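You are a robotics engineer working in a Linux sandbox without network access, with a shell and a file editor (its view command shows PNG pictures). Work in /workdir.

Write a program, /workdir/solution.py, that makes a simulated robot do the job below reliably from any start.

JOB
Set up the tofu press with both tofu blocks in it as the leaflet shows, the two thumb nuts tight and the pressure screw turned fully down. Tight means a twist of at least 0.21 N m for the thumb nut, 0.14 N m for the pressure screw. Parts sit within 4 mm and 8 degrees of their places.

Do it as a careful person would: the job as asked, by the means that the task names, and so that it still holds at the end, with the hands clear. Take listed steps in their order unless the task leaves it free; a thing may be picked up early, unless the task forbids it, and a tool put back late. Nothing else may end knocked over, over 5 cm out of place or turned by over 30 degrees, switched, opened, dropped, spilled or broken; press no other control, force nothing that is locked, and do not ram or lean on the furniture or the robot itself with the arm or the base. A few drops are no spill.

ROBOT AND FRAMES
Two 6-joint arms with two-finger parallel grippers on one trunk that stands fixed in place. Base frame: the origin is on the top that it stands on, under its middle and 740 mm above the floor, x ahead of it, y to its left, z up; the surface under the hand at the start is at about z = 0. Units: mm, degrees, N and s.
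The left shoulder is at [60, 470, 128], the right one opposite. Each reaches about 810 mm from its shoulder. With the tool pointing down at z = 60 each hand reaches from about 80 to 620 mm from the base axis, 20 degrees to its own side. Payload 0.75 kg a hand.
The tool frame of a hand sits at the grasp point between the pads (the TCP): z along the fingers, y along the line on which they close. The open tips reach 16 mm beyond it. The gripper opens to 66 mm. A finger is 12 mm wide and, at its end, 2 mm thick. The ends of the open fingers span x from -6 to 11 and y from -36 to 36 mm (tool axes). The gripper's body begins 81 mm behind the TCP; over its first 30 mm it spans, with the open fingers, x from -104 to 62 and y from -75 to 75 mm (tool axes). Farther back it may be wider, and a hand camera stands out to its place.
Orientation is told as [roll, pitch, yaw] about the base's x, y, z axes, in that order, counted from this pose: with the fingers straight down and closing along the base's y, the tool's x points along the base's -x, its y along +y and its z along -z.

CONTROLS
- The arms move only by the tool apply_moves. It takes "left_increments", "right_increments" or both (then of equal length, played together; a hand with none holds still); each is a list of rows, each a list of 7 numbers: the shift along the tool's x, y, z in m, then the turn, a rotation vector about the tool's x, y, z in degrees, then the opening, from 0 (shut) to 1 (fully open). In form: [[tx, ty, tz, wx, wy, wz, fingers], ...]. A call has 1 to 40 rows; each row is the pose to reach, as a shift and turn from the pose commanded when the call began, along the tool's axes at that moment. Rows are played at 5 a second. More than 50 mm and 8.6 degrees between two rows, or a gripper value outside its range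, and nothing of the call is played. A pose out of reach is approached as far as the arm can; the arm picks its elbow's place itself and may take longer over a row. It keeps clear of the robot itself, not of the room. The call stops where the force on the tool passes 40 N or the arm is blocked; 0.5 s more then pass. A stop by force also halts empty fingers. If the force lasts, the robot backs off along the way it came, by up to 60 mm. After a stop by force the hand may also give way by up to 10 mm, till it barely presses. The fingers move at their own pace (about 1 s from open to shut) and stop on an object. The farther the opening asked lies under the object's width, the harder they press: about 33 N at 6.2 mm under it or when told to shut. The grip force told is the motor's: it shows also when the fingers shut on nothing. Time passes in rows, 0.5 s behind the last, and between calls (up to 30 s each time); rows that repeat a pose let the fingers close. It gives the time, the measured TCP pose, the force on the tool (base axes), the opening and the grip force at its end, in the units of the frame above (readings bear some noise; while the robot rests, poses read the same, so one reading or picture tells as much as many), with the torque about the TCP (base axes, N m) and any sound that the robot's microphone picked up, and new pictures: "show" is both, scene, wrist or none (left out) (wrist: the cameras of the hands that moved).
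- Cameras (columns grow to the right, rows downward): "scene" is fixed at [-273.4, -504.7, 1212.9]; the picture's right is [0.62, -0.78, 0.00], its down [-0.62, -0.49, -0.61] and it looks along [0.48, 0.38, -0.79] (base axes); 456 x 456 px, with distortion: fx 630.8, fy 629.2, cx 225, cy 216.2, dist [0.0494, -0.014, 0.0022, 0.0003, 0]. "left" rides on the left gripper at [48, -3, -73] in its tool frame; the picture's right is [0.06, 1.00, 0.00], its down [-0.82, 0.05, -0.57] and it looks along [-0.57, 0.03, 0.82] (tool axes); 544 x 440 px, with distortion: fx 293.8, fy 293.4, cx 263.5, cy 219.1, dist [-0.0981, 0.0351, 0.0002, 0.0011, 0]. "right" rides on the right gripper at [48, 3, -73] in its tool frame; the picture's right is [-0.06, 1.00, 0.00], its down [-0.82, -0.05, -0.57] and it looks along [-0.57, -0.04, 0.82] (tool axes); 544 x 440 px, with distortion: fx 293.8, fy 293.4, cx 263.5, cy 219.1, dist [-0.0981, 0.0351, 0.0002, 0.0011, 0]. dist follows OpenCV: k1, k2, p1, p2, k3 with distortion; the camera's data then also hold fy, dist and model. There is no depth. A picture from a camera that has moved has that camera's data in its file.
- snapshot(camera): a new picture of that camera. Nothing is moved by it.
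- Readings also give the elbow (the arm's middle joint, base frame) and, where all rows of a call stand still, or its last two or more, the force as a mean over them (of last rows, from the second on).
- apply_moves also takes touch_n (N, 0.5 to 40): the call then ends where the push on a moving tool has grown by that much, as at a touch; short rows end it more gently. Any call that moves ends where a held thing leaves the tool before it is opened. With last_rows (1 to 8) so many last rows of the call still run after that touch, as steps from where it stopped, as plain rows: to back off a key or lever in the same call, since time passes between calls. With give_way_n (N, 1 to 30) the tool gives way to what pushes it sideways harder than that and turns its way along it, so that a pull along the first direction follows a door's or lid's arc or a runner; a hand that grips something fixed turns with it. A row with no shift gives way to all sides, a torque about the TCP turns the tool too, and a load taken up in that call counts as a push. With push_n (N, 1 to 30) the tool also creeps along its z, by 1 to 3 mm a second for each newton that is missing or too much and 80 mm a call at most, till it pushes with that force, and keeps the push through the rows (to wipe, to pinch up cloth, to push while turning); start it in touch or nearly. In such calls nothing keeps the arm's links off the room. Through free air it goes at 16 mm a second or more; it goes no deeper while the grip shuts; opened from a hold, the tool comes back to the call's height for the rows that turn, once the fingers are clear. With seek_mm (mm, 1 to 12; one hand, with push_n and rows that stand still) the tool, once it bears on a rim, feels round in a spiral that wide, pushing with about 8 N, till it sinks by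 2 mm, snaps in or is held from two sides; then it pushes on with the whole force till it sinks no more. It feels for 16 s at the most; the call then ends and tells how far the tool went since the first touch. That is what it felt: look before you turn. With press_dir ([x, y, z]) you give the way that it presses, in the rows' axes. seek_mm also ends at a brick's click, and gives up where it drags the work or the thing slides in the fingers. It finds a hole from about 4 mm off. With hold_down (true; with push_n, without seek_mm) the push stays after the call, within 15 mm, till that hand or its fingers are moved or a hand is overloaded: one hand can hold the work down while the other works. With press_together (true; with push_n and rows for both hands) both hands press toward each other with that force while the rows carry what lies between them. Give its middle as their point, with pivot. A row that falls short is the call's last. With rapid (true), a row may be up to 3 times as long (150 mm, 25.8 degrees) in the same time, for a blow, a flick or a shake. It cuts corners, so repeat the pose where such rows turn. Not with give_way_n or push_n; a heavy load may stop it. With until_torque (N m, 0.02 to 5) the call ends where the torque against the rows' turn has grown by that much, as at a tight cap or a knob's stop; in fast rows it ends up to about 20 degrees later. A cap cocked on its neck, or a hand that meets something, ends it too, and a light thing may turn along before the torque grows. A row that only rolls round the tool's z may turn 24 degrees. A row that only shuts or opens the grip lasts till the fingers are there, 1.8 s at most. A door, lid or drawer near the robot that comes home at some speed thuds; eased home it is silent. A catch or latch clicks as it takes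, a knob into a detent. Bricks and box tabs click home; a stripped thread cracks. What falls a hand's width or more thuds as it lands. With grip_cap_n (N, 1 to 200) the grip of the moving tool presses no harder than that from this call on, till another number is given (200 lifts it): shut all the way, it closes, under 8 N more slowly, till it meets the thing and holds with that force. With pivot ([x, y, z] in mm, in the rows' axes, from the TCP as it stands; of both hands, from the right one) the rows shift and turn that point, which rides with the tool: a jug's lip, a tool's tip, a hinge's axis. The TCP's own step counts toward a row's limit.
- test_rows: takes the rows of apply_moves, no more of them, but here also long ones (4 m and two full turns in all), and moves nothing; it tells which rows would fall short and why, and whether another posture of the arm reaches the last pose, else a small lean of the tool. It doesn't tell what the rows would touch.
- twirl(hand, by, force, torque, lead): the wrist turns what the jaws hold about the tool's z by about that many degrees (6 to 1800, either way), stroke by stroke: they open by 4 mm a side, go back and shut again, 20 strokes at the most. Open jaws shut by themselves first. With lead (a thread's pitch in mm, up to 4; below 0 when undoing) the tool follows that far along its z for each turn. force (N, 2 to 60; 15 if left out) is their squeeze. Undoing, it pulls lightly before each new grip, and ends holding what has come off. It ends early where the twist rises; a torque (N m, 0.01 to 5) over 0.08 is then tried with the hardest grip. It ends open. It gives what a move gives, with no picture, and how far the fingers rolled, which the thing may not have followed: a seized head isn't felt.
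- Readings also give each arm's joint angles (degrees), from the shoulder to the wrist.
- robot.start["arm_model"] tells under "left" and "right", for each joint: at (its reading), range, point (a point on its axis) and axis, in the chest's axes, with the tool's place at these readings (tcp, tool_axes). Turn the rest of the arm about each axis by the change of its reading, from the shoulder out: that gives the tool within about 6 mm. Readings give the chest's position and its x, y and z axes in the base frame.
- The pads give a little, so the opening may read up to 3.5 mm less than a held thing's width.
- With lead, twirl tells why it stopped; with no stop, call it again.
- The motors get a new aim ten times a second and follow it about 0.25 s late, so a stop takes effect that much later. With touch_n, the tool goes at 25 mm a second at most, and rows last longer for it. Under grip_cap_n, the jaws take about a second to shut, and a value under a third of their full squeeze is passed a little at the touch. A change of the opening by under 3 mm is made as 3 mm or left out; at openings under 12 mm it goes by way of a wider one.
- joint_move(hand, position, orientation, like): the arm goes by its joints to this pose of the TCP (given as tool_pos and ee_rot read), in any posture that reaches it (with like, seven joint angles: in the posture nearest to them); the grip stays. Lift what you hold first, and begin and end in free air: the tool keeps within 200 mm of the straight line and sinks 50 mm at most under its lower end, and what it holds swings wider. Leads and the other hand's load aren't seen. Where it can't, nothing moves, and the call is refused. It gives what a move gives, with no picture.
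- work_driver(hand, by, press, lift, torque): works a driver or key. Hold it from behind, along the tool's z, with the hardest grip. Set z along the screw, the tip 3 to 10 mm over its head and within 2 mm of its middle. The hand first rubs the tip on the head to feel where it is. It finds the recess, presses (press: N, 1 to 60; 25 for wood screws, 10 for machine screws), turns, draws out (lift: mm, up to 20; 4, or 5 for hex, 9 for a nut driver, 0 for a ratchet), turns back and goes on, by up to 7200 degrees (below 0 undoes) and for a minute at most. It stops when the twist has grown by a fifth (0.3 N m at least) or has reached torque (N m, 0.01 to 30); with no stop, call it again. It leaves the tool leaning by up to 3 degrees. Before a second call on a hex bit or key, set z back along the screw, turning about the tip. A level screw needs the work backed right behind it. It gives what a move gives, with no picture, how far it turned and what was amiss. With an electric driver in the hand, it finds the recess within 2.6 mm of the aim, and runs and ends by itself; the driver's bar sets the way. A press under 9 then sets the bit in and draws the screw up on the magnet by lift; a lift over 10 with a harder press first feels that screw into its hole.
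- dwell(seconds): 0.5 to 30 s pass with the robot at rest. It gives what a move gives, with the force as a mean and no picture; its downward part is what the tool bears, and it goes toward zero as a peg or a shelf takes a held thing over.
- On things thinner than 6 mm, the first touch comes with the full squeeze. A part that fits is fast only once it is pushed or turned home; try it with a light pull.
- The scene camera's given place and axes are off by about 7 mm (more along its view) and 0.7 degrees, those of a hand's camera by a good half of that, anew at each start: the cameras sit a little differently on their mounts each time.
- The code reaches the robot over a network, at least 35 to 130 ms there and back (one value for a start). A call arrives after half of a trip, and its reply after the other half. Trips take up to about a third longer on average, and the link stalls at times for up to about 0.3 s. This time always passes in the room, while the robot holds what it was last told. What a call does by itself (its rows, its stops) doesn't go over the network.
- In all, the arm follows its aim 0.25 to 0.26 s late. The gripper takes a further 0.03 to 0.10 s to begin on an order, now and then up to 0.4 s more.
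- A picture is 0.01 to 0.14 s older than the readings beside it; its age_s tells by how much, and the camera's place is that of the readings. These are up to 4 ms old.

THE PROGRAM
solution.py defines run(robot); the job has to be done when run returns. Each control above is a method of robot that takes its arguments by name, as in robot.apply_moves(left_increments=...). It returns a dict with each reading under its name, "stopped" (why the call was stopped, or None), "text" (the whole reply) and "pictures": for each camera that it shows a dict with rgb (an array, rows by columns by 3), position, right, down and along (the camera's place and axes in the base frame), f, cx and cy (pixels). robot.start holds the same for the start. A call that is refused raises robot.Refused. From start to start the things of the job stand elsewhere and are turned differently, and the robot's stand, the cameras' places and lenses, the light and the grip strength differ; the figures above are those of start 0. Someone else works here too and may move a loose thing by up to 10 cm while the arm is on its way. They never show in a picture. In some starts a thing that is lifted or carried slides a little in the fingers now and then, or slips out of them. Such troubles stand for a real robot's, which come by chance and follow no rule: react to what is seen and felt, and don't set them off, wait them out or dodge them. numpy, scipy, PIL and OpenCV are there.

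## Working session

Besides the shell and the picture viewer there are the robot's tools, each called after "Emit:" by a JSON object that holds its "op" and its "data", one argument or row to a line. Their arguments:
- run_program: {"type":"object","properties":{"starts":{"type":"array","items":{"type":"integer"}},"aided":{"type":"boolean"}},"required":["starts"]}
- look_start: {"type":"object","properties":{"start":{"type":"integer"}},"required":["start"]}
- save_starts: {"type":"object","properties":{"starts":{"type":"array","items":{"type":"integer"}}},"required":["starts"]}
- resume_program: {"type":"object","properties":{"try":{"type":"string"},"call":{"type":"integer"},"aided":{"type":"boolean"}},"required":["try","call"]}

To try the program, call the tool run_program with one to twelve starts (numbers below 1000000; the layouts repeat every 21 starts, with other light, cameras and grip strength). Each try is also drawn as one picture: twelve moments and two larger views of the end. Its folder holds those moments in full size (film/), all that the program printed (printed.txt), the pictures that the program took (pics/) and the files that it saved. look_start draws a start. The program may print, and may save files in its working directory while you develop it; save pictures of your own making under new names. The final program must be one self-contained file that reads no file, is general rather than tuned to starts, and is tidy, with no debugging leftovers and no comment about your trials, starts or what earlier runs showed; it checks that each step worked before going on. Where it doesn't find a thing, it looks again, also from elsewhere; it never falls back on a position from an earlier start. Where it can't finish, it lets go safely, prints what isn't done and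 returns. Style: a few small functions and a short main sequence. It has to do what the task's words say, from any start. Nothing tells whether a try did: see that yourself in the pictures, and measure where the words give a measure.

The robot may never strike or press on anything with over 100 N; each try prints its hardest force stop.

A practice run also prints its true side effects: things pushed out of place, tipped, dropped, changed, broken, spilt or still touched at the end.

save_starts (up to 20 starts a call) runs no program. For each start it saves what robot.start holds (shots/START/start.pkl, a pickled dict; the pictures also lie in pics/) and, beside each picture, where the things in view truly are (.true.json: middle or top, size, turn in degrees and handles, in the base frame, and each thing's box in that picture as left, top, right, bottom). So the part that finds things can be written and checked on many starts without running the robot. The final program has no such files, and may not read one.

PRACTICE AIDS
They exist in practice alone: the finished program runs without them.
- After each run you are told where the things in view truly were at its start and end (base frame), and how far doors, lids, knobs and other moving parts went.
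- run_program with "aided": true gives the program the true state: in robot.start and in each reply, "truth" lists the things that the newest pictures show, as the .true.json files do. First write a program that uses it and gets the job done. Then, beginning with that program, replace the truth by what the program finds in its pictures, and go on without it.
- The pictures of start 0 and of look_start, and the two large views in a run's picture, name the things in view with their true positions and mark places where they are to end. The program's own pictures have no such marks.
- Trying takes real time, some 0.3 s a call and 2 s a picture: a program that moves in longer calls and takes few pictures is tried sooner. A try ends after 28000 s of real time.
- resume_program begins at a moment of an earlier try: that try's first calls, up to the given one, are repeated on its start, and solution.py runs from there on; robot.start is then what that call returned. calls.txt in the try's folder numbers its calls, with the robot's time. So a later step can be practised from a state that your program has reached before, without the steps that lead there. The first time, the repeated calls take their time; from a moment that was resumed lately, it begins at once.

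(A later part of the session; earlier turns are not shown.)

```bash
cd /workdir; cat src/d_skills.py
```

```text
# ---------------------------------------------------------------- getting about and looking

def finger_points(opening):
    sections = np.array([[-2.4, 7.4, 2.5, TIP], [-14, 14, 16, -15], [-22, 18, 28, -50]])
    cuts = np.concatenate([np.linspace(a, b, 7) for a, b in zip(sections, sections[1:])])
    return np.array([[x, side * (opening / 2 + y), z] for *xs, thick, z in cuts
                     for x in np.linspace(*xs, 4) for y in (0, thick) for side in (1, -1)])


def clearance(arm, tool, opening, skip=()):
    """Room between the hand at this pose, with what it holds, and all that is known."""
    fingers, body = apply(tool, finger_points(opening)), apply(tool, HAND.points[::8])
    room = [norm(np.r_[fingers, body][:, :2], axis=1).min() - 20, body[:, 2].min() - 15, fingers[:, 2].min() - 4]
    if arm.held:
        fingers = np.r_[fingers, apply(tool @ arm.held.local(), arm.held.shape.points)]
    for part in arm.belief.parts:
        if part.known and part is not arm.held and part not in skip:
            into = inv(part.pose()) @ tool
            room += [part.shape.distance(apply(inv(part.pose()), fingers)).min(),
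                     HAND.distance(apply(inv(into), part.shape.points)).min()]
    return min(room)


def overreach(tool):
    """How far the hand gets into the back of the bench, where the leaflet leans."""
    x, y, z = apply(tool, np.r_[finger_points(FULL), HAND.points]).T
    return max(np.minimum(x - z / 2 - 490, y + 250).max(), 0)


def raised(pose, height):
    return twist(z=max(height - pose[2, 3], 0)) @ pose


def travel(arm, goal, lowest=110.):
    """Goes to goal, passing over whatever stands in between."""
    start, step = arm.pose(), 25. if arm.held else 45.
    if norm((goal - start)[:2, 3]) < 30 and norm(between(start, goal)[3:]) < 20:
        return arm.move(goal, step=step)
    for height in np.arange(lowest, 280, 20):
        up, over = raised(start, height), raised(goal, height)
        path = arm.line(arm.aim(up), arm.aim(over), 45)
        if all(clearance(arm, arm.chain(joints)[-1], arm.opening) > 16 for joints in path[1:-1]):
            break
    arm.move(up, over, goal, step=step)


def viewpoint(arm, spot, height, roll=0.):
    """A pose from which the camera sees the spot, leaning no more than the reach demands."""
    way = heading(np.subtract(spot, arm.shoulder[:2]))
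    for lean in range(0, 61, 6):
        pose = (twist(*spot, rz=way) @ twist(ry=-lean) @ twist(z=height, rz=roll)
                @ DOWN @ twist(x=.17 * height))
        if arm.reaches(pose, 560):
            break
    return pose


def see(arm, *parts):
    """Takes a picture; tells for each part if it is about where it was thought to be."""
    view = arm.look()
    return [part.known and observe(arm, view, part) for part in parts]


# Nothing else looks like the base, while many a dark patch looks like the screw.
BENEFIT = {BASE: .14, SCREW: -.04}


def best_find(arm, view, part, rests, middle, allowed):
    return max((search(arm, view, part.shape, rest, middle, allowed) for rest in rests), key=lambda find: find.rating)


def believe(arm, view, part, find, least):
    """Takes a find for the part if it is rated well enough and its edges fit."""
    if find.rating + BENEFIT.get(part.shape, 0) > least:
        part.put(find.pose, slack=find.slack)
        if not observe(arm, view, part):
            part.anchor = None
    return part.known


def spot(arm, view, part, middle, least, close=False):
    """Searches a picture for a part; gives a place that is worth a closer look if it can't be sure."""
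    def allowed(grid):
        trunk, shoulder, aside = (norm(grid - at, axis=1) for at in (0, arm.shoulder[:2], middle))
        free = (trunk > 70) & (shoulder > 115) & (shoulder < 720) & (aside < (70 if close else 330))
        for other in arm.belief.parts:
            if other.known and other is not arm.held and {part.shape, other.shape} != {SCREW, HOLDER}:
                level = np.full(len(grid), apply(other.pose(), other.shape.spots)[:, 2].mean())
                free &= (other.shape.distance(apply(inv(other.pose()), np.c_[grid, level])) > 7) | (part.shape is BASE)
        return free

    find = best_find(arm, view, part, RESTS.get(part.shape, [Rest(twist(z=4))]), middle, allowed)
    if part.shape is BASE and part.lost_at is not None and (inv(part.lost_at) @ find.pose)[0, 0] < 0:
        find = find._replace(pose=find.pose @ twist(rz=180))
    whole = view.free[view.cells(apply(inv(arm.camera()) @ find.pose, part.shape.points))].mean() > .8
    if (whole or close) and believe(arm, view, part, find, least):
        return None
    return find.pose[:2, 3] if find.rating + BENEFIT.get(part.shape, 0) > .6 else None


def look_closely(arm, part, hint, roll, least):
    poses = [viewpoint(arm, hint, height, roll) for height in (260, 230, 190, 150, 120)]
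    safe = [pose for pose in poses if arm.reaches(pose) and not overreach(pose)]
    roomy = [pose for pose in safe if clearance(arm, pose, FULL) > 25 and part.shape is not BASE]
    if safe:
        travel(arm, (safe[:2] + roomy)[-1], 200)
        spot(arm, arm.look(), part, hint, least, close=True)


def locate(arm, wanted, places, others=()):
    """Looks from one place after another till the wanted part is found, noting others on the way."""
    places = places if wanted.lost_at is None else [wanted.lost_at[:2, 3], *places]
    arm.grip = FULL
    for least, roll, height in ((.72, 0, 260), (.69, 60, 200), (.66, -60, 230)):
        for middle in places:
            travel(arm, viewpoint(arm, middle, height, roll), 200)
            view, hints = arm.look(), {}
            for part in sorted(dict.fromkeys([wanted, *others]), key=lambda part: not part.known):
                if part.anchor is None:
                    hints[part] = spot(arm, view, part, middle, 1 if part is wanted and part.shape is SCREW else .73)
                elif not part.carrier:
                    observe(arm, view, part)
            if hints.get(wanted) is not None:
                look_closely(arm, wanted, hints[wanted], roll, least)
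            if wanted.known:
                return
    raise Failed(f'the {wanted.name} is nowhere to be seen')


def park(arm):
    travel(arm, twist(260, .9 * arm.shoulder[1], 260) @ DOWN, 200)


# ---------------------------------------------------------------- taking and placing

def from_above(depth, x=0., sides=(0,), turns=(0, 180)):
    """Grasps with the fingertips at this height of the part."""
    return [twist(rz=turn) @ twist(x, side, depth + TIP) @ DOWN for turn in turns for side in sides]


ROUND = range(0, 360, 15)
# Wobble is how far a part may turn as the fingers shut; slack, how it may slide in them later.
Grip = namedtuple('Grip', 'grasps width opening play force wobble slack',
                  defaults=[3, 200, .6, (2.5, .5, 2.5, 2, 4, 2)])
GRIPS = {
    PAN: Grip(from_above(10.5, -25, (40.5, -40.5)), 2, 18, 1.2, wobble=.9, slack=(2.5, .3, 2.5, .5, 1, .5)),
    MOLD: Grip(from_above(48, 0, (32.75, -32.75)), 4.5, 20, wobble=1.8),
    TOFU: Grip(from_above(29, 1), 49, 66, 5, 3.3, wobble=1.8),
    PLATE: Grip(from_above(16, 2, turns=(90, 270)), 25.5, 40),
    BAR: Grip(from_above(8.5), 32, 45),
    WASHER: Grip(from_above(-1.5, 2, turns=(-12, 0, 12, 168, 180, 192)), 24, 36),
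    NUT: Grip(from_above(8.7, 2, turns=range(15, 360, 30)), 28, 44),
    SCREW: Grip([twist(rz=turn) @ twist(ry=-slant) @ DOWN @ twist(-2, 0, 7.5 - TIP)
                 for slant in (35, 55, 65, 75) for turn in range(0, 360, 9)], 38, 52)}
BY_SHAFT = Grip([twist(z=-32, rz=turn) @ twist(ry=-slant) @ DOWN @ twist(0, 0, 6 - TIP, rz=roll)
                 for slant in (75, 90, 105) for turn in ROUND for roll in (0, 180)], 9.5, 24)


class Cramped(Failed):
    """There is no room for the hand."""


def best_of(arm, options, tool_of, opening, skip=(), penalty=lambda tool: 0, least=-20):
    """The option whose tool pose has room around it and needs little rolling of the wrist."""
    rated = []
    for option in options:
        tool = tool_of(option)
        if arm.reaches(tool, 603):
            room = min(clearance(arm, tool @ twist(z=-back), opening, skip) for back in (0, 50))
            joints = arm.aim(tool)
            if room > least:
                rated.append((min(room, 8) - abs(joints[5]) / 90 - abs(joints[3]) / 90 - max(35 - joints[4], 0) / 8
                              - overreach(tool) / 15 - penalty(tool), option))
    for _, option in sorted(rated, key=lambda pair: -pair[0]):
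        if arm.allows(tool_of(option) @ twist(z=4)):
            return option
    raise Cramped(f'the {arm.side} arm has no way to reach there')


def grips(arm):
    return abs(arm.opening - arm.hold.width + .5) < arm.hold.play


def pinch(arm, part, hold):
    arm.hold = hold
    arm.fingers(0, grip_cap_n=hold.force)
    arm.fingers(0)
    if not grips(arm):
        raise Failed(f'the fingers shut to {arm.opening:.0f} mm on the {part.name}')


def reach_for(arm, part, grasp, hold):
    """Comes up to the part, looking twice on the way, and shuts the fingers on it."""
    others = [other for other in arm.belief.parts if other is not part and other.known
              and norm((other.pose() - part.pose())[:2, 3]) < 110]
    for back, arm.grip in ((62, FULL), (26, hold.opening + 6)):
        expected = part.pose()
        travel(arm, expected @ grasp @ twist(z=-back))
        if not see(arm, part, *others)[0] or norm((part.pose() - expected)[:3, 3]) > 12:
            part.lose()
            raise Failed(f'the {part.name} is no longer there')
    goal, arm.grip = part.pose() @ grasp, hold.opening
    part.missed_with.append(goal[:3, 1])
    if not arm.glide(goal, way=goal[:3, 2]) and norm(between(arm.pose(), goal)[:3]) > 5:
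        raise Failed(f'the fingers could not get round the {part.name}')
    pinch(arm, part, hold)
    part.missed_with.pop()


def take(arm, part, hold=None):
    def penalty(tool):
        return 8 * abs(tool[2, 1]) - 8 * tool[2, 2] + sum(4 * (tool[:3, 1] @ way) ** 4 for way in part.missed_with)

    hold = hold or GRIPS[part.shape]
    grasp = best_of(arm, hold.grasps, lambda grasp: part.pose() @ grasp, hold.opening, [part], penalty,
                    1 if hold is GRIPS[SCREW] else -20)
    try:
        reach_for(arm, part, grasp, hold)
    except Failed:
        if part.known and not part.carrier:
            part.lose()
        raise
    x, _, z, _, pitch, _ = between(arm.pose(), part.pose() @ grasp)
    part.put(twist(x, 0, z, ry=pitch) @ inv(grasp), (.4, .2, .3, *[hold.wobble] * 3), arm, hold.slack)
    arm.held, part.taken_with = part, arm.pose()
    arm.move(twist(z=40) @ arm.pose(), step=15)
    check_held(arm)


def check_held(arm, *marks):
    """Looks at the held part; tells if any of these other parts is seen too."""
    *shown, held = see(arm, *marks, arm.held)
    if not (held and grips(arm)):
        raise Failed(f'the {arm.held.name} is not seen in the fingers')
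    return any(shown)


def release(arm):
    part, arm.held = arm.held, None
    part.put(part.pose())
    arm.fingers(max(arm.hold.width + 10, 16))
    arm.fingers(arm.grip)


def put_back(arm):
    """Sets a held part down where it was taken, to be looked for anew."""
    part = arm.held
    if part is None:
        return
    if grips(arm) or arm.opening > arm.hold.width:
        travel(arm, twist(z=30) @ part.taken_with)
        arm.glide(part.taken_with)
    release(arm)
    part.lose()
    arm.move(twist(z=50) @ arm.pose(), step=15, free=False)


def lay_handily(arm, screw, spots):
    """Moves a screw that lies awkwardly to one of these free spots, its head toward the arm."""
    def penalty(tool):
        return -4 * (tool @ screw.local())[:3, 2] @ unit(arm.shoulder - tool[:3, 3])

    take(arm, screw, BY_SHAFT)
    height = 5 - apply(DOWN @ screw.local(), SCREW.points)[:, 2].min()
    tools = [twist(*spot, height, rz=turn) @ DOWN for spot in spots for turn in ROUND]
    screw.taken_with = best_of(arm, tools, lambda tool: tool, 60, penalty=penalty)
    put_back(arm)


# Marks are the parts to steer by, the base first. The seat is a pose on the carrier;
# entry is the height over it at which the rim is met.
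Place = namedtuple('Place', 'marks carrier seat entry')


def seated(place):
    return place.carrier.pose() @ place.seat


def seek_on_press(arm, part, place):
    """Looks for a lost part on the press itself: on the bed, on its seat or on the rim over that."""
    def allowed(grid):
        twins = [other.pose()[:2, 3] for other in arm.belief.parts if other.known and other.shape is part.shape]
        return np.all([norm(grid - middle, axis=1) < 120] + [norm(grid - at, axis=1) > 15 for at in twins], 0)

    middle, seat = place.marks[0].pose()[:2, 3], seated(place)[2, 3]
    rests = [Rest(twist(z=z), slack=(4, 4, 3, 3, 3, 5)) for z in (BED, seat, seat + place.entry)]
    for roll in (0, 80, -60):
        travel(arm, viewpoint(arm, middle, 230, roll), 200)
        if believe(arm, view := arm.look(), part, best_find(arm, view, part, rests, middle, allowed), .66):
            return
    raise Failed(f'the {part.name} is nowhere to be seen')


def height_of(part, place):
    return (part.pose() - seated(place))[2, 3]


def over(arm, place, height):
    """The tool pose that holds the part at this height over its seat."""
    return twist(z=height) @ seated(place) @ inv(arm.held.local())


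def best_way_round(arm, place):
    """Turns the seat so that the hand has room and its camera faces the marks."""
    def penalty(tool):
        blind = max(apply(inv(tool), place.marks[0].pose()[:3, 3])[0], 0) / 15
        wound = max(arm.aim(tool)[5] + 20, 0) / 10 * (arm.held.shape in (NUT, SCREW))
        return blind + wound if tool[2, 2] < -.9 else 0

    turns = ROUND if arm.held.shape in (WASHER, NUT, SCREW) else (0, 180)
    places = [place._replace(seat=place.seat @ twist(rz=turn)) for turn in turns]
    return best_of(arm, places, lambda one: over(arm, one, one.entry + 10), arm.opening, penalty=penalty)


def lower(arm, place, height, trims=0):
    """Lowers the held part toward this height over its seat and tells how high it then is."""
    goal, foot = over(arm, place, height), apply(arm.held.local(), UP * arm.held.shape.points[:, 2].min())
    arm.glide(goal, foot)
    for _ in range(trims):
        if norm(arm.miss(goal, foot)[:2]) > .8:
            arm.steer(goal, foot, -UP, 0)
    return height_of(arm.held, place)


def line_up(arm, place):
    """Brings the held part just over the rim, looking twice on the way."""
    place.marks[0].loosen(.2)
    aslant = over(arm, place, 0)[2, 2] > -.9
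    travel(arm, over(arm, place, place.entry + 38) @ twist(z=-15 * aslant, ry=28 * aslant))
    if not check_held(arm, *place.marks):
        arm.move(twist(z=70) @ arm.pose())
        arm.move(arm.pose() @ twist(y=np.copysign(60, arm.held.local()[1, 3])))
        if not check_held(arm, *place.marks):
            place.marks[0].lose()
            raise Failed(f'the {place.carrier.name} is not where it was')
        travel(arm, over(arm, place, place.entry + 38))
    arm.move(over(arm, place, place.entry + 22))
    lower(arm, place, place.entry + 6)
    check_held(arm, *place.marks)


def attempts(arm, place):
    """Lines the held part up again and again, feeling around its place after the first tries."""
    place = best_way_round(arm, place)
    for aside in (0, 0, 1.5, 1.5):
        aimed = place._replace(seat=place.seat @ twist(*aside * unit(RANDOM.normal(size=2))))
        line_up(arm, aimed)
        yield place, aimed
        arm.held.loosen(1)
        arm.move(twist(z=20) @ arm.pose(), free=False)
    name = arm.held.name
    put_back(arm)
    raise Failed(f'the {name} does not go in')


def centre_mold(arm, place):
    """Shifts the mold back to the middle of the base by the plate that is held inside it."""
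    (base, mold), aim = place.marks, over(arm, place, 4)
    for _ in range(6):
        off = (mold.pose() - base.pose())[:2, 3]
        if norm(off) < 1.6:
            return
        aim = twist(*-unit(off) * min(norm(off), 3)) @ aim
        arm.move(aim, free=False)
        mold.loosen(1)
        check_held(arm, base, mold)


def insert(arm, place, drop=0.):
    """Lowers the held part past the rim and lets it go at this height over its seat."""
    for place, aimed in attempts(arm, place):
        if lower(arm, aimed, place.entry - 6) > place.entry - 2.5:
            continue
        if arm.held.shape is PLATE:
            centre_mold(arm, place)
        lower(arm, place, drop, 2)
        see(arm, arm.held)
        if height_of(arm.held, place) < (place.entry + drop) / 2:
            release(arm)
            arm.move(arm.pose() @ twist(z=-45), step=20, free=False)
            return place


def offset(arm, part, place):
    """Looks how far the part is off its seat."""
    place.marks[0].loosen(.2)
    part.put(place.seat, (1.5, 1.5, .7, .3, .3, 1.5), place.carrier, (3, 3, 3, 3, 3, 3))
    arm.fingers(FULL)
    for back in (0, 50):
        if back:
            arm.move(arm.pose() @ twist(z=-back))
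        if see(arm, *place.marks, part)[-1]:
            return between(seated(place), part.pose())
    part.lose()
    raise Failed(f'the {part.name} is not in its place')


TOLERANCES = {TOFU: (9, 12, 20), MOLD: (2.2, 3.5, 3), NUT: (3, 1.5, 3), SCREW: (3, 1.5, 3)}


def confirm(arm, part, place):
    aside, above, askew = TOLERANCES.get(part.shape, (3, 3.5, 3))
    off = offset(arm, part, place)
    if norm(off[:2]) > aside or off[2] > above or norm(off[3:5]) > askew:
        raise Failed(f'the {part.name} does not sit right')
    if part.shape is TOFU:
        part.put(place.seat, np.ones(6), place.carrier)
    part.slack = np.array([1, 1, .1, .1, .1, 1]) * (1.5 if part.shape in (MOLD, TOFU, PLATE) else .3)


# ---------------------------------------------------------------- threads

STROKE, RUBBING = 160, .09
FIRM = {NUT: .33, SCREW: .46}
TURNING = {NUT: Grip(from_above(2.5, turns=ROUND), 28, 48, force=16),
           SCREW: Grip(from_above(-6, turns=ROUND), 38, 58, force=16)}


def start_nut(arm, place):
    """Sets the held nut on its stud, turns it, and lets go once it withstands a light pull."""
    for place, aimed in attempts(arm, place):
        lower(arm, aimed, place.entry - 7)
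        arm.roll(STROKE, until_torque=.15)
        before = arm.pose()
        arm.move(twist(z=7) @ before, free=False)
        if (arm.pose() - before)[2, 3] < 3:
            arm.move(before, free=False)
            release(arm)
            arm.move(twist(z=25) @ arm.pose(), free=False)
            return


def regrip(arm, part, place, hard):
    """Takes the nut or screw anew with the wrist wound back: lightly on the wrist's axis, or hard with mid pad."""
    hold, height = TURNING[part.shape], height_of(part, place)
    arm.grip, grasp = hold.opening, hold.grasps[0]
    upright = seated(place) @ twist(z=height + 22) @ grasp
    arm.move(upright @ twist(rz=heading((inv(upright) @ arm.pose())[:, 0])), free=False)
    arm.roll(-STROKE / 2 if hard else -STROKE)
    place.marks[0].loosen(.3)
    part.put(twist(z=height) @ place.seat, (.4, .4, 2, .3, .3, 15), place.carrier, (1, 1, 4, 1, 1, 1))
    if not see(arm, *place.marks, part)[-1]:
        raise Failed(f'the {part.name} is not seen on its thread')
    axis = twist(*part.pose()[:3, 3] + UP * grasp[2, 3]) @ DOWN
    goal = axis @ twist(rz=heading((inv(axis) @ arm.pose())[:, 0])) @ twist(x=-1.7 * hard)
    if not arm.glide(goal) and arm.miss(goal, ORIGIN)[2] < -5:
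        raise Failed(f'the fingers could not get round the {part.name}')
    pinch(arm, part, hold._replace(force=200) if hard else hold)


def strain(arm, firm):
    """Turns on in small steps till the twist is firm or the pads slide off; gives the most that was borne."""
    most = 0.
    for _ in range(32):
        most = max(most, arm.roll(arm.command[5] + 1.5)[arm.side + '_moment'][2] - RUBBING)
        if most > firm or arm.opening < arm.hold.width - 2.5:
            break
    return most


def tighten(arm, part, place, torque):
    """Turns a nut or screw down, stroke by stroke, until it is on its seat and has borne this torque."""
    hold, firm, snug, borne = TURNING[part.shape], FIRM[part.shape], False, [0]
    above = seated(place) @ twist(z=height_of(part, place) + 22)
    travel(arm, above @ best_of(arm, hold.grasps, lambda grasp: above @ grasp, hold.opening, [part]))
    for _ in range(20):
        regrip(arm, part, place, snug)
        if snug:
            borne.append(strain(arm, firm))
            snug = borne[-1] > .12
        else:
            snug = bool(arm.roll(STROKE - 10, 24 if height_of(part, place) > 2.5 else 10, until_torque=.12)['stopped'])
        arm.fingers(hold.opening)
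        if borne[-1] > firm or min(borne[-3:]) > torque + .04:
            arm.move(twist(z=40) @ arm.pose(), step=20, free=False)
            return confirm(arm, part, place)
    raise Failed(f'the {part.name} does not get tight')
```

```bash
cd /workdir; cat src/e_job.py
```

```text
# ---------------------------------------------------------------- the job

MIDDLE = ((300, 30), (230, -20), (380, 60))
TRAYS = {'left': ((350, 320), (430, 300), (260, 320), (350, 200), (350, 430)),
         'right': ((350, -270), (450, -250), (230, -230), (400, -370), (420, -140), (150, -200))}
POST_GOALS = np.array([[147., -10], [330.7, -20]])


class Bench:
    def __init__(self, robot):
        belief = Belief()
        self.left, self.right = Arm(robot, 'left', belief), Arm(robot, 'right', belief)
        self.base, self.pan, self.mold, self.plate, self.bar, self.screw, self.holder = (
            Part(belief, *kind) for kind in (
                ('base', BASE), ('drip pan', PAN), ('mold', MOLD), ('pressing plate', PLATE),
                ('cross bar', BAR), ('pressure screw', SCREW), ('screw holder', HOLDER)))
        self.tofus, self.washers, self.nuts = (
            [Part(belief, *kind), Part(belief, *kind)] for kind in (
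                ('tofu block', TOFU), ('washer', WASHER), ('thumb nut', NUT)))
        self.working = None
        self.stock = {self.left: [self.pan, self.mold, *self.tofus],
                      self.right: [self.plate, self.bar, *self.washers, *self.nuts, self.screw, self.holder]}


def study_base(arm, base, rolls):
    """Looks at the base from several sides, which also teaches the arm's errors."""
    locate(arm, base, MIDDLE)
    for roll in rolls:
        travel(arm, viewpoint(arm, base.pose()[:2, 3], 215, roll), 200)
        check_base(arm, base)


def check_base(arm, base):
    if not see(arm, base)[0]:
        base.lose()
        raise Failed('the base is not where it was')


def posts_of(base):
    posts = apply(base.pose(), np.array([[-POST, 0, 0], [POST, 0, 0]]))[:, :2]
    return min(posts, posts[::-1], key=lambda pair: norm(pair - POST_GOALS, axis=1).sum())


def drag_post(arm, base, which):
    post = posts_of(base)[which]
    way = heading((post + POST_GOALS[which]) / 2 - arm.shoulder[:2])
    lean = twist(z=84, rz=way) @ twist(ry=-22) @ DOWN @ twist(-2, 0, -8)
    travel(arm, twist(*post, 95) @ lean, 200)
    check_base(arm, base)
    post = posts_of(base)[which]
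    arm.grip = 40
    arm.move(twist(*post, 75) @ lean)
    arm.move(twist(*post, 14) @ lean, step=20)
    arm.glide(twist(*post) @ lean)
    arm.fingers(0, grip_cap_n=200)
    arm.fingers(0)
    if arm.opening > 9:
        goal, extra = twist(*POST_GOALS[which]) @ lean, np.zeros(6)
        for _ in range(6):
            arm.move(goal, step=12, free=False, extra=extra)
            if norm((arm.pose() - goal)[:2, 3]) < 3:
                break
            extra += .75 * (arm.aim(goal) - arm.joints)
        arm.move(arm.pose(), free=False)
    arm.fingers(40)
    arm.fingers(FULL)
    base.put(twist(*((arm.pose() @ inv(lean))[:2, 3] - post) / 2) @ base.pose())
    base.lose()
    arm.move(twist(z=100) @ arm.pose())
    locate(arm, base, MIDDLE)


def draw_base_near(arm, base, tolerance):
    """Drags the base by its posts to where both arms reach it from above."""
    which = 0
    for _ in range(10):
        misses = norm(posts_of(base) - POST_GOALS, axis=1)
        if misses.max() < tolerance:
            return
        which = which if misses[which] > 6 else 1 - which
        drag_post(arm, base, which)
        which = 1 - which
    raise Failed('the base could not be drawn within reach')


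def turn_to(bench, arm):
    """Makes this arm the one that works at the base, with the other one out of its way."""
    if not (bench.base.known and bench.working):
        bench.working = None
        for one in (bench.right, bench.left):
            put_back(one)
        park(bench.right)
        study_base(bench.left, bench.base, (70, -50))
        if bench.bar.carrier is not bench.base:
            draw_base_near(bench.left, bench.base, 35 if bench.pan.carrier is bench.base else 9)
        bench.working = bench.left
    if bench.working is not arm:
        park(bench.working)
        study_base(arm, bench.base, (0, 80, -60))
        bench.working = arm


def fetch(bench, arm, part, place):
    if not part.known:
        try:
            locate(arm, part, TRAYS[arm.side] + MIDDLE, bench.stock[arm])
        except Failed:
            seek_on_press(arm, part, place)
    if arm.held is not part:
        take(arm, part)


def fetch_screw(bench, arm, place):
    """Takes the screw by its head, laying it somewhere else first if the hand has no room for that."""
    if bench.screw.known and arm.held is None:
        bench.screw.lose()
    try:
        fetch(bench, arm, bench.screw, place)
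    except Cramped:
        lay_handily(arm, bench.screw, [part.taken_with[:2, 3] for part in (bench.plate, bench.bar)])
        fetch(bench, arm, bench.screw, place)


def stack(bench, arm, part, place, drop=0.):
    turn_to(bench, arm)
    fetch(bench, arm, part, place)
    confirm(arm, part, insert(arm, place, drop))


def fasten(bench, part, place, torque):
    arm = bench.right
    turn_to(bench, arm)
    if not part.known or part is arm.held or norm((part.pose() - seated(place))[:2, 3]) > 5:
        if part.shape is NUT:
            fetch(bench, arm, part, place)
            start_nut(arm, place)
        else:
            fetch_screw(bench, arm, place)
            insert(arm, place, 7)
    tighten(arm, part, place, torque)


def steps(b):
    """The steps of the leaflet, each with its name."""
    on_base, in_mold = partial(Place, [b.base], b.base), partial(Place, [b.base, b.mold], b.mold)
    on_stud, on_bar = (partial(Place, [b.base, b.bar], carrier) for carrier in (b.base, b.bar))
    left, right = partial(stack, b, b.left), partial(stack, b, b.right)
    return [
        ('base', lambda: turn_to(b, b.left)),
        ('drip pan', lambda: left(b.pan, on_base(twist(z=BED), 9))),
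        ('mold', lambda: left(b.mold, on_base(twist(z=BED + PAN_FLOOR), 15))),
        ('first tofu block', lambda: left(b.tofus[0], in_mold(twist(26, 0, MOLD_FLOOR), 54), 10)),
        ('second tofu block', lambda: left(b.tofus[1], in_mold(twist(-26, 0, MOLD_FLOOR), 54), 10)),
        ('pressing plate', lambda: right(b.plate, in_mold(twist(z=MOLD_FLOOR + 40), 14))),
        ('cross bar', lambda: right(b.bar, on_base(twist(z=SHOULDER), 28.5))),
        ('first washer', lambda: right(b.washers[0], on_stud(twist(POST, 0, SHOULDER + 16.6), 12.5), 4)),
        ('second washer', lambda: right(b.washers[1], on_stud(twist(-POST, 0, SHOULDER + 16.6), 12.5), 4)),
        ('first nut', lambda: fasten(b, b.nuts[0], on_bar(twist(POST, 0, 20), 8.5), .21)),
        ('second nut', lambda: fasten(b, b.nuts[1], on_bar(twist(-POST, 0, 20), 8.5), .21)),
        ('pressure screw', lambda: fasten(b, b.screw, on_bar(twist(z=42.5), 23), .14)),
    ]


def recover(arm):
    """Gets the hand clear, keeping a part only if it is still seen in the fingers."""
    if arm.held is None:
        arm.fingers(arm.opening + 12)
    if arm.pose()[2, 3] < 220:
        arm.move(twist(z=50) @ arm.pose(), step=15)
    if arm.held and not (grips(arm) and see(arm, arm.held)[0]):
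        put_back(arm)


def review(bench):
    """Takes a fresh look at the press as far as it stands."""
    arm, base = bench.working, bench.base
    if arm and arm.held is None and base.known:
        arm.grip = FULL
        travel(arm, viewpoint(arm, base.pose()[:2, 3], 230), 200)
        base.loosen(1)
        check_base(arm, base)
        see(arm, bench.mold, bench.bar)


def succeeds(name, action, *arguments):
    try:
        action(*arguments)
    except Failed as why:
        print(f'{name}: {why}')
        return False
    return True


def manage(bench, name, step):
    for _ in range(5):
        if succeeds(name, step):
            return True
        for arm in (bench.left, bench.right):
            succeeds(name, recover, arm)
        succeeds(name, review, bench)
    return False


def withdraw(arm):
    put_back(arm)
    arm.fingers(FULL)
    park(arm)


def run(robot):
    bench = Bench(robot)
    to_do = steps(bench)
    while to_do and manage(bench, *to_do[0]):
        del to_do[0]
    for arm in (bench.left, bench.right):
        succeeds('withdrawing', withdraw, arm)
    print('Not done: ' + ', '.join(name for name, _ in to_do) if to_do else 'The tofu press is set up.')
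```

```bash
cd /workdir; cat src/a_geometry.py
```

```text
"""Sets up the tofu press: pan, mold, tofu, plate, bar, washers, nuts, screw.

The wrist cameras match the edges of known shapes; one Kalman filter holds the
poses of the parts together with the errors of the arms. Units: mm, degrees, N.
"""
from collections import namedtuple
from copy import copy
from functools import lru_cache, partial
from itertools import product

import cv2
import numpy as np
from numpy.linalg import inv, norm
from scipy.spatial.transform import Rotation

RANDOM = np.random.default_rng(1)
ORIGIN, UP = np.zeros(3), np.array([0, 0, 1.])


# ---------------------------------------------------------------- geometry

def twist(x=0., y=0., z=0., rx=0., ry=0., rz=0.):
    """The pose with this shift and this rotation vector."""
    pose = np.eye(4)
    pose[:3, :3] = cv2.Rodrigues(np.radians([rx, ry, rz], dtype=float))[0]
    pose[:3, 3] = x, y, z
    return pose


def twists(vectors):
    poses = np.tile(np.eye(4), (len(vectors), 1, 1))
    poses[:, :3, :3] = Rotation.from_rotvec(vectors[:, 3:], degrees=True).as_matrix()
    poses[:, :3, 3] = vectors[:, :3]
    return poses


def between(a, b):
    """Shift and rotation vector that lead from pose a to pose b, in a's axes."""
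    step = inv(a) @ b
    return np.r_[step[:3, 3], Rotation.from_matrix(step[:3, :3]).as_rotvec(degrees=True)]


def apply(pose, points):
    return points @ pose[..., :3, :3].swapaxes(-1, -2) + (
        pose[:3, 3] if pose.ndim == 2 else pose[:, None, :3, 3])


def unit(vectors):
    return vectors / np.maximum(norm(vectors, axis=-1, keepdims=True), 1e-9)


def heading(vector):
    return np.degrees(np.arctan2(vector[1], vector[0]))


def tilt(pose):
    return np.degrees(np.arccos(min(pose[2, 2], 1.)))


def rect(length, width, x=0., y=0.):
    return np.array([[-1, -1], [1, -1], [1, 1], [-1, 1]]) * [length / 2, width / 2] + [x, y]


def ring(diameter, x=0., corners=20):
    angles = np.arange(corners) * 2 * np.pi / corners
    return np.c_[np.cos(angles), np.sin(angles)] * diameter / 2 + [x, 0]


Prism = namedtuple('Prism', 'outline low high shine', defaults=[0])
Rim = namedtuple('Rim', 'outline height shine', defaults=[0])
Sight = namedtuple('Sight', 'points tangents doubts spots colour')


def walls(length, width, thick, low, high):
    ends = [rect(thick, width, x=s * (length - thick) / 2) for s in (1, -1)]
    sides = [rect(length - 2 * thick, thick, y=s * (width - thick) / 2) for s in (1, -1)]
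    return [Prism(outline, low, high) for outline in ends + sides]


def sides_of(outline):
    """Start, end and outward normal of each side of an outline."""
    ahead = np.roll(outline, -1, 0)
    return outline, ahead, unit(np.cross(np.c_[ahead - outline, np.zeros(len(outline))], UP))


class Shape:
    """A body of upright prisms with rims drawn on it.

    Shine is 1 for what looks brighter than its surroundings and -1 for what looks darker.
    Rounding grows the prisms by that radius; blur is how far the seen edges stray.
    """

    def __init__(self, prisms, rims=(), colour=None, rounding=0., blur=.12, outlined=True):
        edges, self.solids = [], []
        for outline, low, high, shine in prisms:
            _, ahead, sides = sides_of(outline)
            self.solids.append(np.r_[np.c_[sides, (sides[:, :2] * outline).sum(1)],
                                     [[0, 0, 1, high], [0, 0, -1, -low]]])
            for a, b, side, last in zip(outline, ahead, sides, np.roll(sides, 1, 0)):
                edges += [([*a, high], [*b, high], side, UP, side, shine),
                          ([*a, low], [*b, low], side, -UP, -UP, min(shine, 0)),
                          ([*a, low], [*a, high], side, last, 0 * UP, min(shine, 0))]
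        plain = len(edges)
        edges += [([*a, height], [*b, height], UP, UP, shine * side, 0)
                  for outline, height, shine in rims for a, b, side in zip(*sides_of(outline))]
        starts, ends, first, second, shades, shines = map(np.array, zip(*edges))
        counts = np.ceil(norm(ends - starts, axis=1) / 4).astype(int)
        edge = np.repeat(np.arange(len(edges)), counts)
        along = np.concatenate([(np.arange(n) + .5) / n for n in counts])
        points = starts[edge] + (ends - starts)[edge] * along[:, None]
        touched = sum((points @ s[:, :3].T - s[:, 3]).max(1) < .05 for s in self.solids)
        keep = (touched < 2) & outlined | (edge >= plain)
        self.points, edge = points[keep], edge[keep]
        self.tangents, self.faces = unit(ends - starts)[edge], (first[edge], second[edge])
        self.shades, self.shines = shades[edge], shines[edge]
        self.creased = ((first * second).sum(1)[edge] < .6) & (not rounding) | (edge >= plain)
        self.radius = norm(self.points[:, :2], axis=1).max()
        outline, _, high, _ = prisms[0]
        spots = np.r_[outline, (outline + np.roll(outline, 1, 0)) / 2][::len(outline) // 4]
        self.spots = np.c_[np.r_[.55 * spots, .8 * spots], np.full(2 * len(spots), high)]
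        self.colour, self.rounding, self.blur = colour, rounding, blur

    def in_shade(self):
        """The same body with nothing assumed about its colour and brightness."""
        twin = copy(self)
        twin.shades, twin.shines, twin.spots = 0 * self.shades, 0 * self.shines, self.spots[:0]
        return twin

    def hides(self, eye, points):
        hidden = np.zeros(len(points), bool)
        for solid in self.solids:
            slope = (points - eye) @ solid[:, :3].T
            cut = solid[:, 3] + .7 * self.rounding - .15 - solid[:, :3] @ eye
            cut = cut / np.where(slope == 0, 1e-9, slope)
            hidden |= (np.where(slope < 0, cut, 0).max(1, initial=0)
                       < np.where(slope >= 0, cut, 1).min(1, initial=1))
        return hidden

    def distance(self, points):
        return np.min([(points @ s[:, :3].T - s[:, 3]).max(1) for s in self.solids], 0) - self.rounding

    def seen_from(self, pose, covers=()):
        """What a camera sees of the body at this pose in it, among other (shape, pose) pairs.

        The tangents run so that the brighter side is the same for all; doubt 1 means either side.
        """
        eye, spots = inv(pose)[:3, 3], self.spots
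        a, b = (((eye - self.points) * face).sum(1) > 0 for face in self.faces)
        across = unit(np.cross(self.points - eye, self.tangents))
        outward = np.sign((across * sum(self.faces)).sum(1))
        darker = np.where(a == b, (across * self.shades).sum(1), outward * self.shines)
        points = self.points + self.rounding * outward[:, None] * across
        index = np.flatnonzero((a != b) | (a & b & self.creased))
        index = index[~self.hides(eye, points[index])]
        for shape, where in covers:
            eye, into = inv(where)[:3, 3], inv(where) @ pose
            index = index[~shape.hides(eye, apply(into, points[index]))]
            spots = spots[~shape.hides(eye, apply(into, spots))]
        tangents = self.tangents * np.where(darker < 0, -1, 1)[:, None]
        return Sight(points[index], tangents[index], np.where(darker, .15, 1)[index], spots, self.colour)


# ---------------------------------------------------------------- the parts

POST, SHOULDER, STUD_TOP, BED = 92., 112.5, 141., 21.6
PAN_FLOOR, MOLD_FLOOR = 4.4, 8.

# A colour is the mean and the spread of log green, log red/green and log blue/green.
BASE = Shape(
    [Prism(rect(230, 130), 3, BED, -1)]
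    + [prism for s in (1, -1) for prism in (
        Prism(ring(15, s * POST), BED, SHOULDER), Prism(ring(8, s * POST, 14), SHOULDER, STUD_TOP - 1.3),
        Prism(rect(69, 4.7, y=s * 45.6), BED, BED + 9, 1),
        Prism(rect(4.7, 43, x=s * 67.6), BED, BED + 9, 1))],
    colour=[[4.84, .01, -.03], [.2, .05, .06]])
PAN = Shape([Prism(rect(123, 79), 0, 2)] + walls(127.5, 83.5, 2, 0, 19.3),
            [Rim(rect(125.7, 81.7), 19.6, 1), Rim(rect(123.2, 79.2), 19.6, -1), Rim(rect(120.5, 76), 3.6, 1)],
            colour=[[5.44, .02, -.04], [.25, .04, .05]], blur=.3, outlined=False)
MOLD = Shape(
    [Prism(rect(105, 61), 0, MOLD_FLOOR)] + walls(114, 70, 4.5, 0, 22) + walls(114, 70, 4.5, 22, 62)[:2]
    + [Prism(rect(length, 4.5, x, s * 32.75), 22, 62)
       for s in (1, -1) for x, length in ((0, 28), (45.25, 14.5), (-45.25, 14.5))],
    [Rim(rect(104.8, 60.8), MOLD_FLOOR, 1)], colour=[[4.94, -.2, -.23], [.3, .07, .1]])
PLATE = Shape([Prism(rect(101, 57.5), .3, 9.6), Prism(ring(25.1), 9.6, 29.6)],
              colour=[[5.22, .17, -.31], [.25, .04, .07]], blur=.25)
BAR = Shape([Prism(rect(216.2, 32), 0, 16.2)],
            [Rim(ring(9.6, POST), 16.2, -1), Rim(ring(9.6, -POST), 16.2, -1), Rim(ring(20.2), 16.4),
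             Rim(ring(13.2), 16.4, -1)], colour=[[4.76, .23, -.28], [.25, .08, .13]])
WASHER = Shape([Prism(ring(24), 0, 4, 1)], [Rim(ring(8.8), 4, -1)],
               colour=[[5.4, .03, -.07], [.25, .04, .06]])
NUT = Shape([Prism(ring(30.3, corners=12), 5, 16), Prism(ring(15), 0, 5)], [Rim(ring(8.8), 16)],
            colour=[[5., .21, -.9], [.35, .11, .35]])
SCREW = Shape([Prism(ring(37.4), -7, 7, -1), Prism(ring(16.3), -14.5, -7, -1), Prism(ring(9.3), -49, -14.5)],
              colour=[[4.03, .09, -.16], [.35, .09, .11]], rounding=.5, blur=.7)
HOLDER = Shape([Prism(rect(44.4, 44.4), 0, 26)], [Rim(ring(14.9), 26, -1)],
               colour=[[4.9, .26, -.58], [.3, .07, .13]], blur=.25)
HAND = Shape([Prism(rect(166, 150, x=-21), -111, -81), Prism(rect(110, 110), -260, -111),
              Prism(rect(40, 44, x=50), -81, -60)])


@lru_cache(None)
def tofu_shape(width):
    return Shape([Prism(rect(43.7, width - 5.3), 2.5, 37.7, 1)],
                 colour=[[5.5, .03, -.1], [.2, .04, .06]], rounding=2.5, blur=.3)


TOFU = tofu_shape(55)

# A way to lie on the bench: the pose, its turns about the vertical, how uncertain it is,
# and, for a dark thing, the diameter of a circle around it that is brighter.
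LYING = (4, 4, 1.5, .3, .3, 5)
Rest = namedtuple('Rest', 'pose turns slack halo', defaults=[range(0, 180, 6), LYING, 0])
RESTS = {
    BASE: [Rest(twist(), slack=(4, 4, .2, .1, .1, 4))],
    WASHER: [Rest(twist(z=13), [0]), Rest(twist(z=3), [0])],
    NUT: [Rest(twist(z=4), range(0, 30, 8))],
    SCREW: [Rest(twist(z=22, ry=lean), range(0, 360, 12), (4, 4, 3.5, 7, 7, 7), 60) for lean in (90, 71)]
    + [Rest(twist(z=54), [0], (4, 4, 2.5, 1, 1, 1), 60)]}
```

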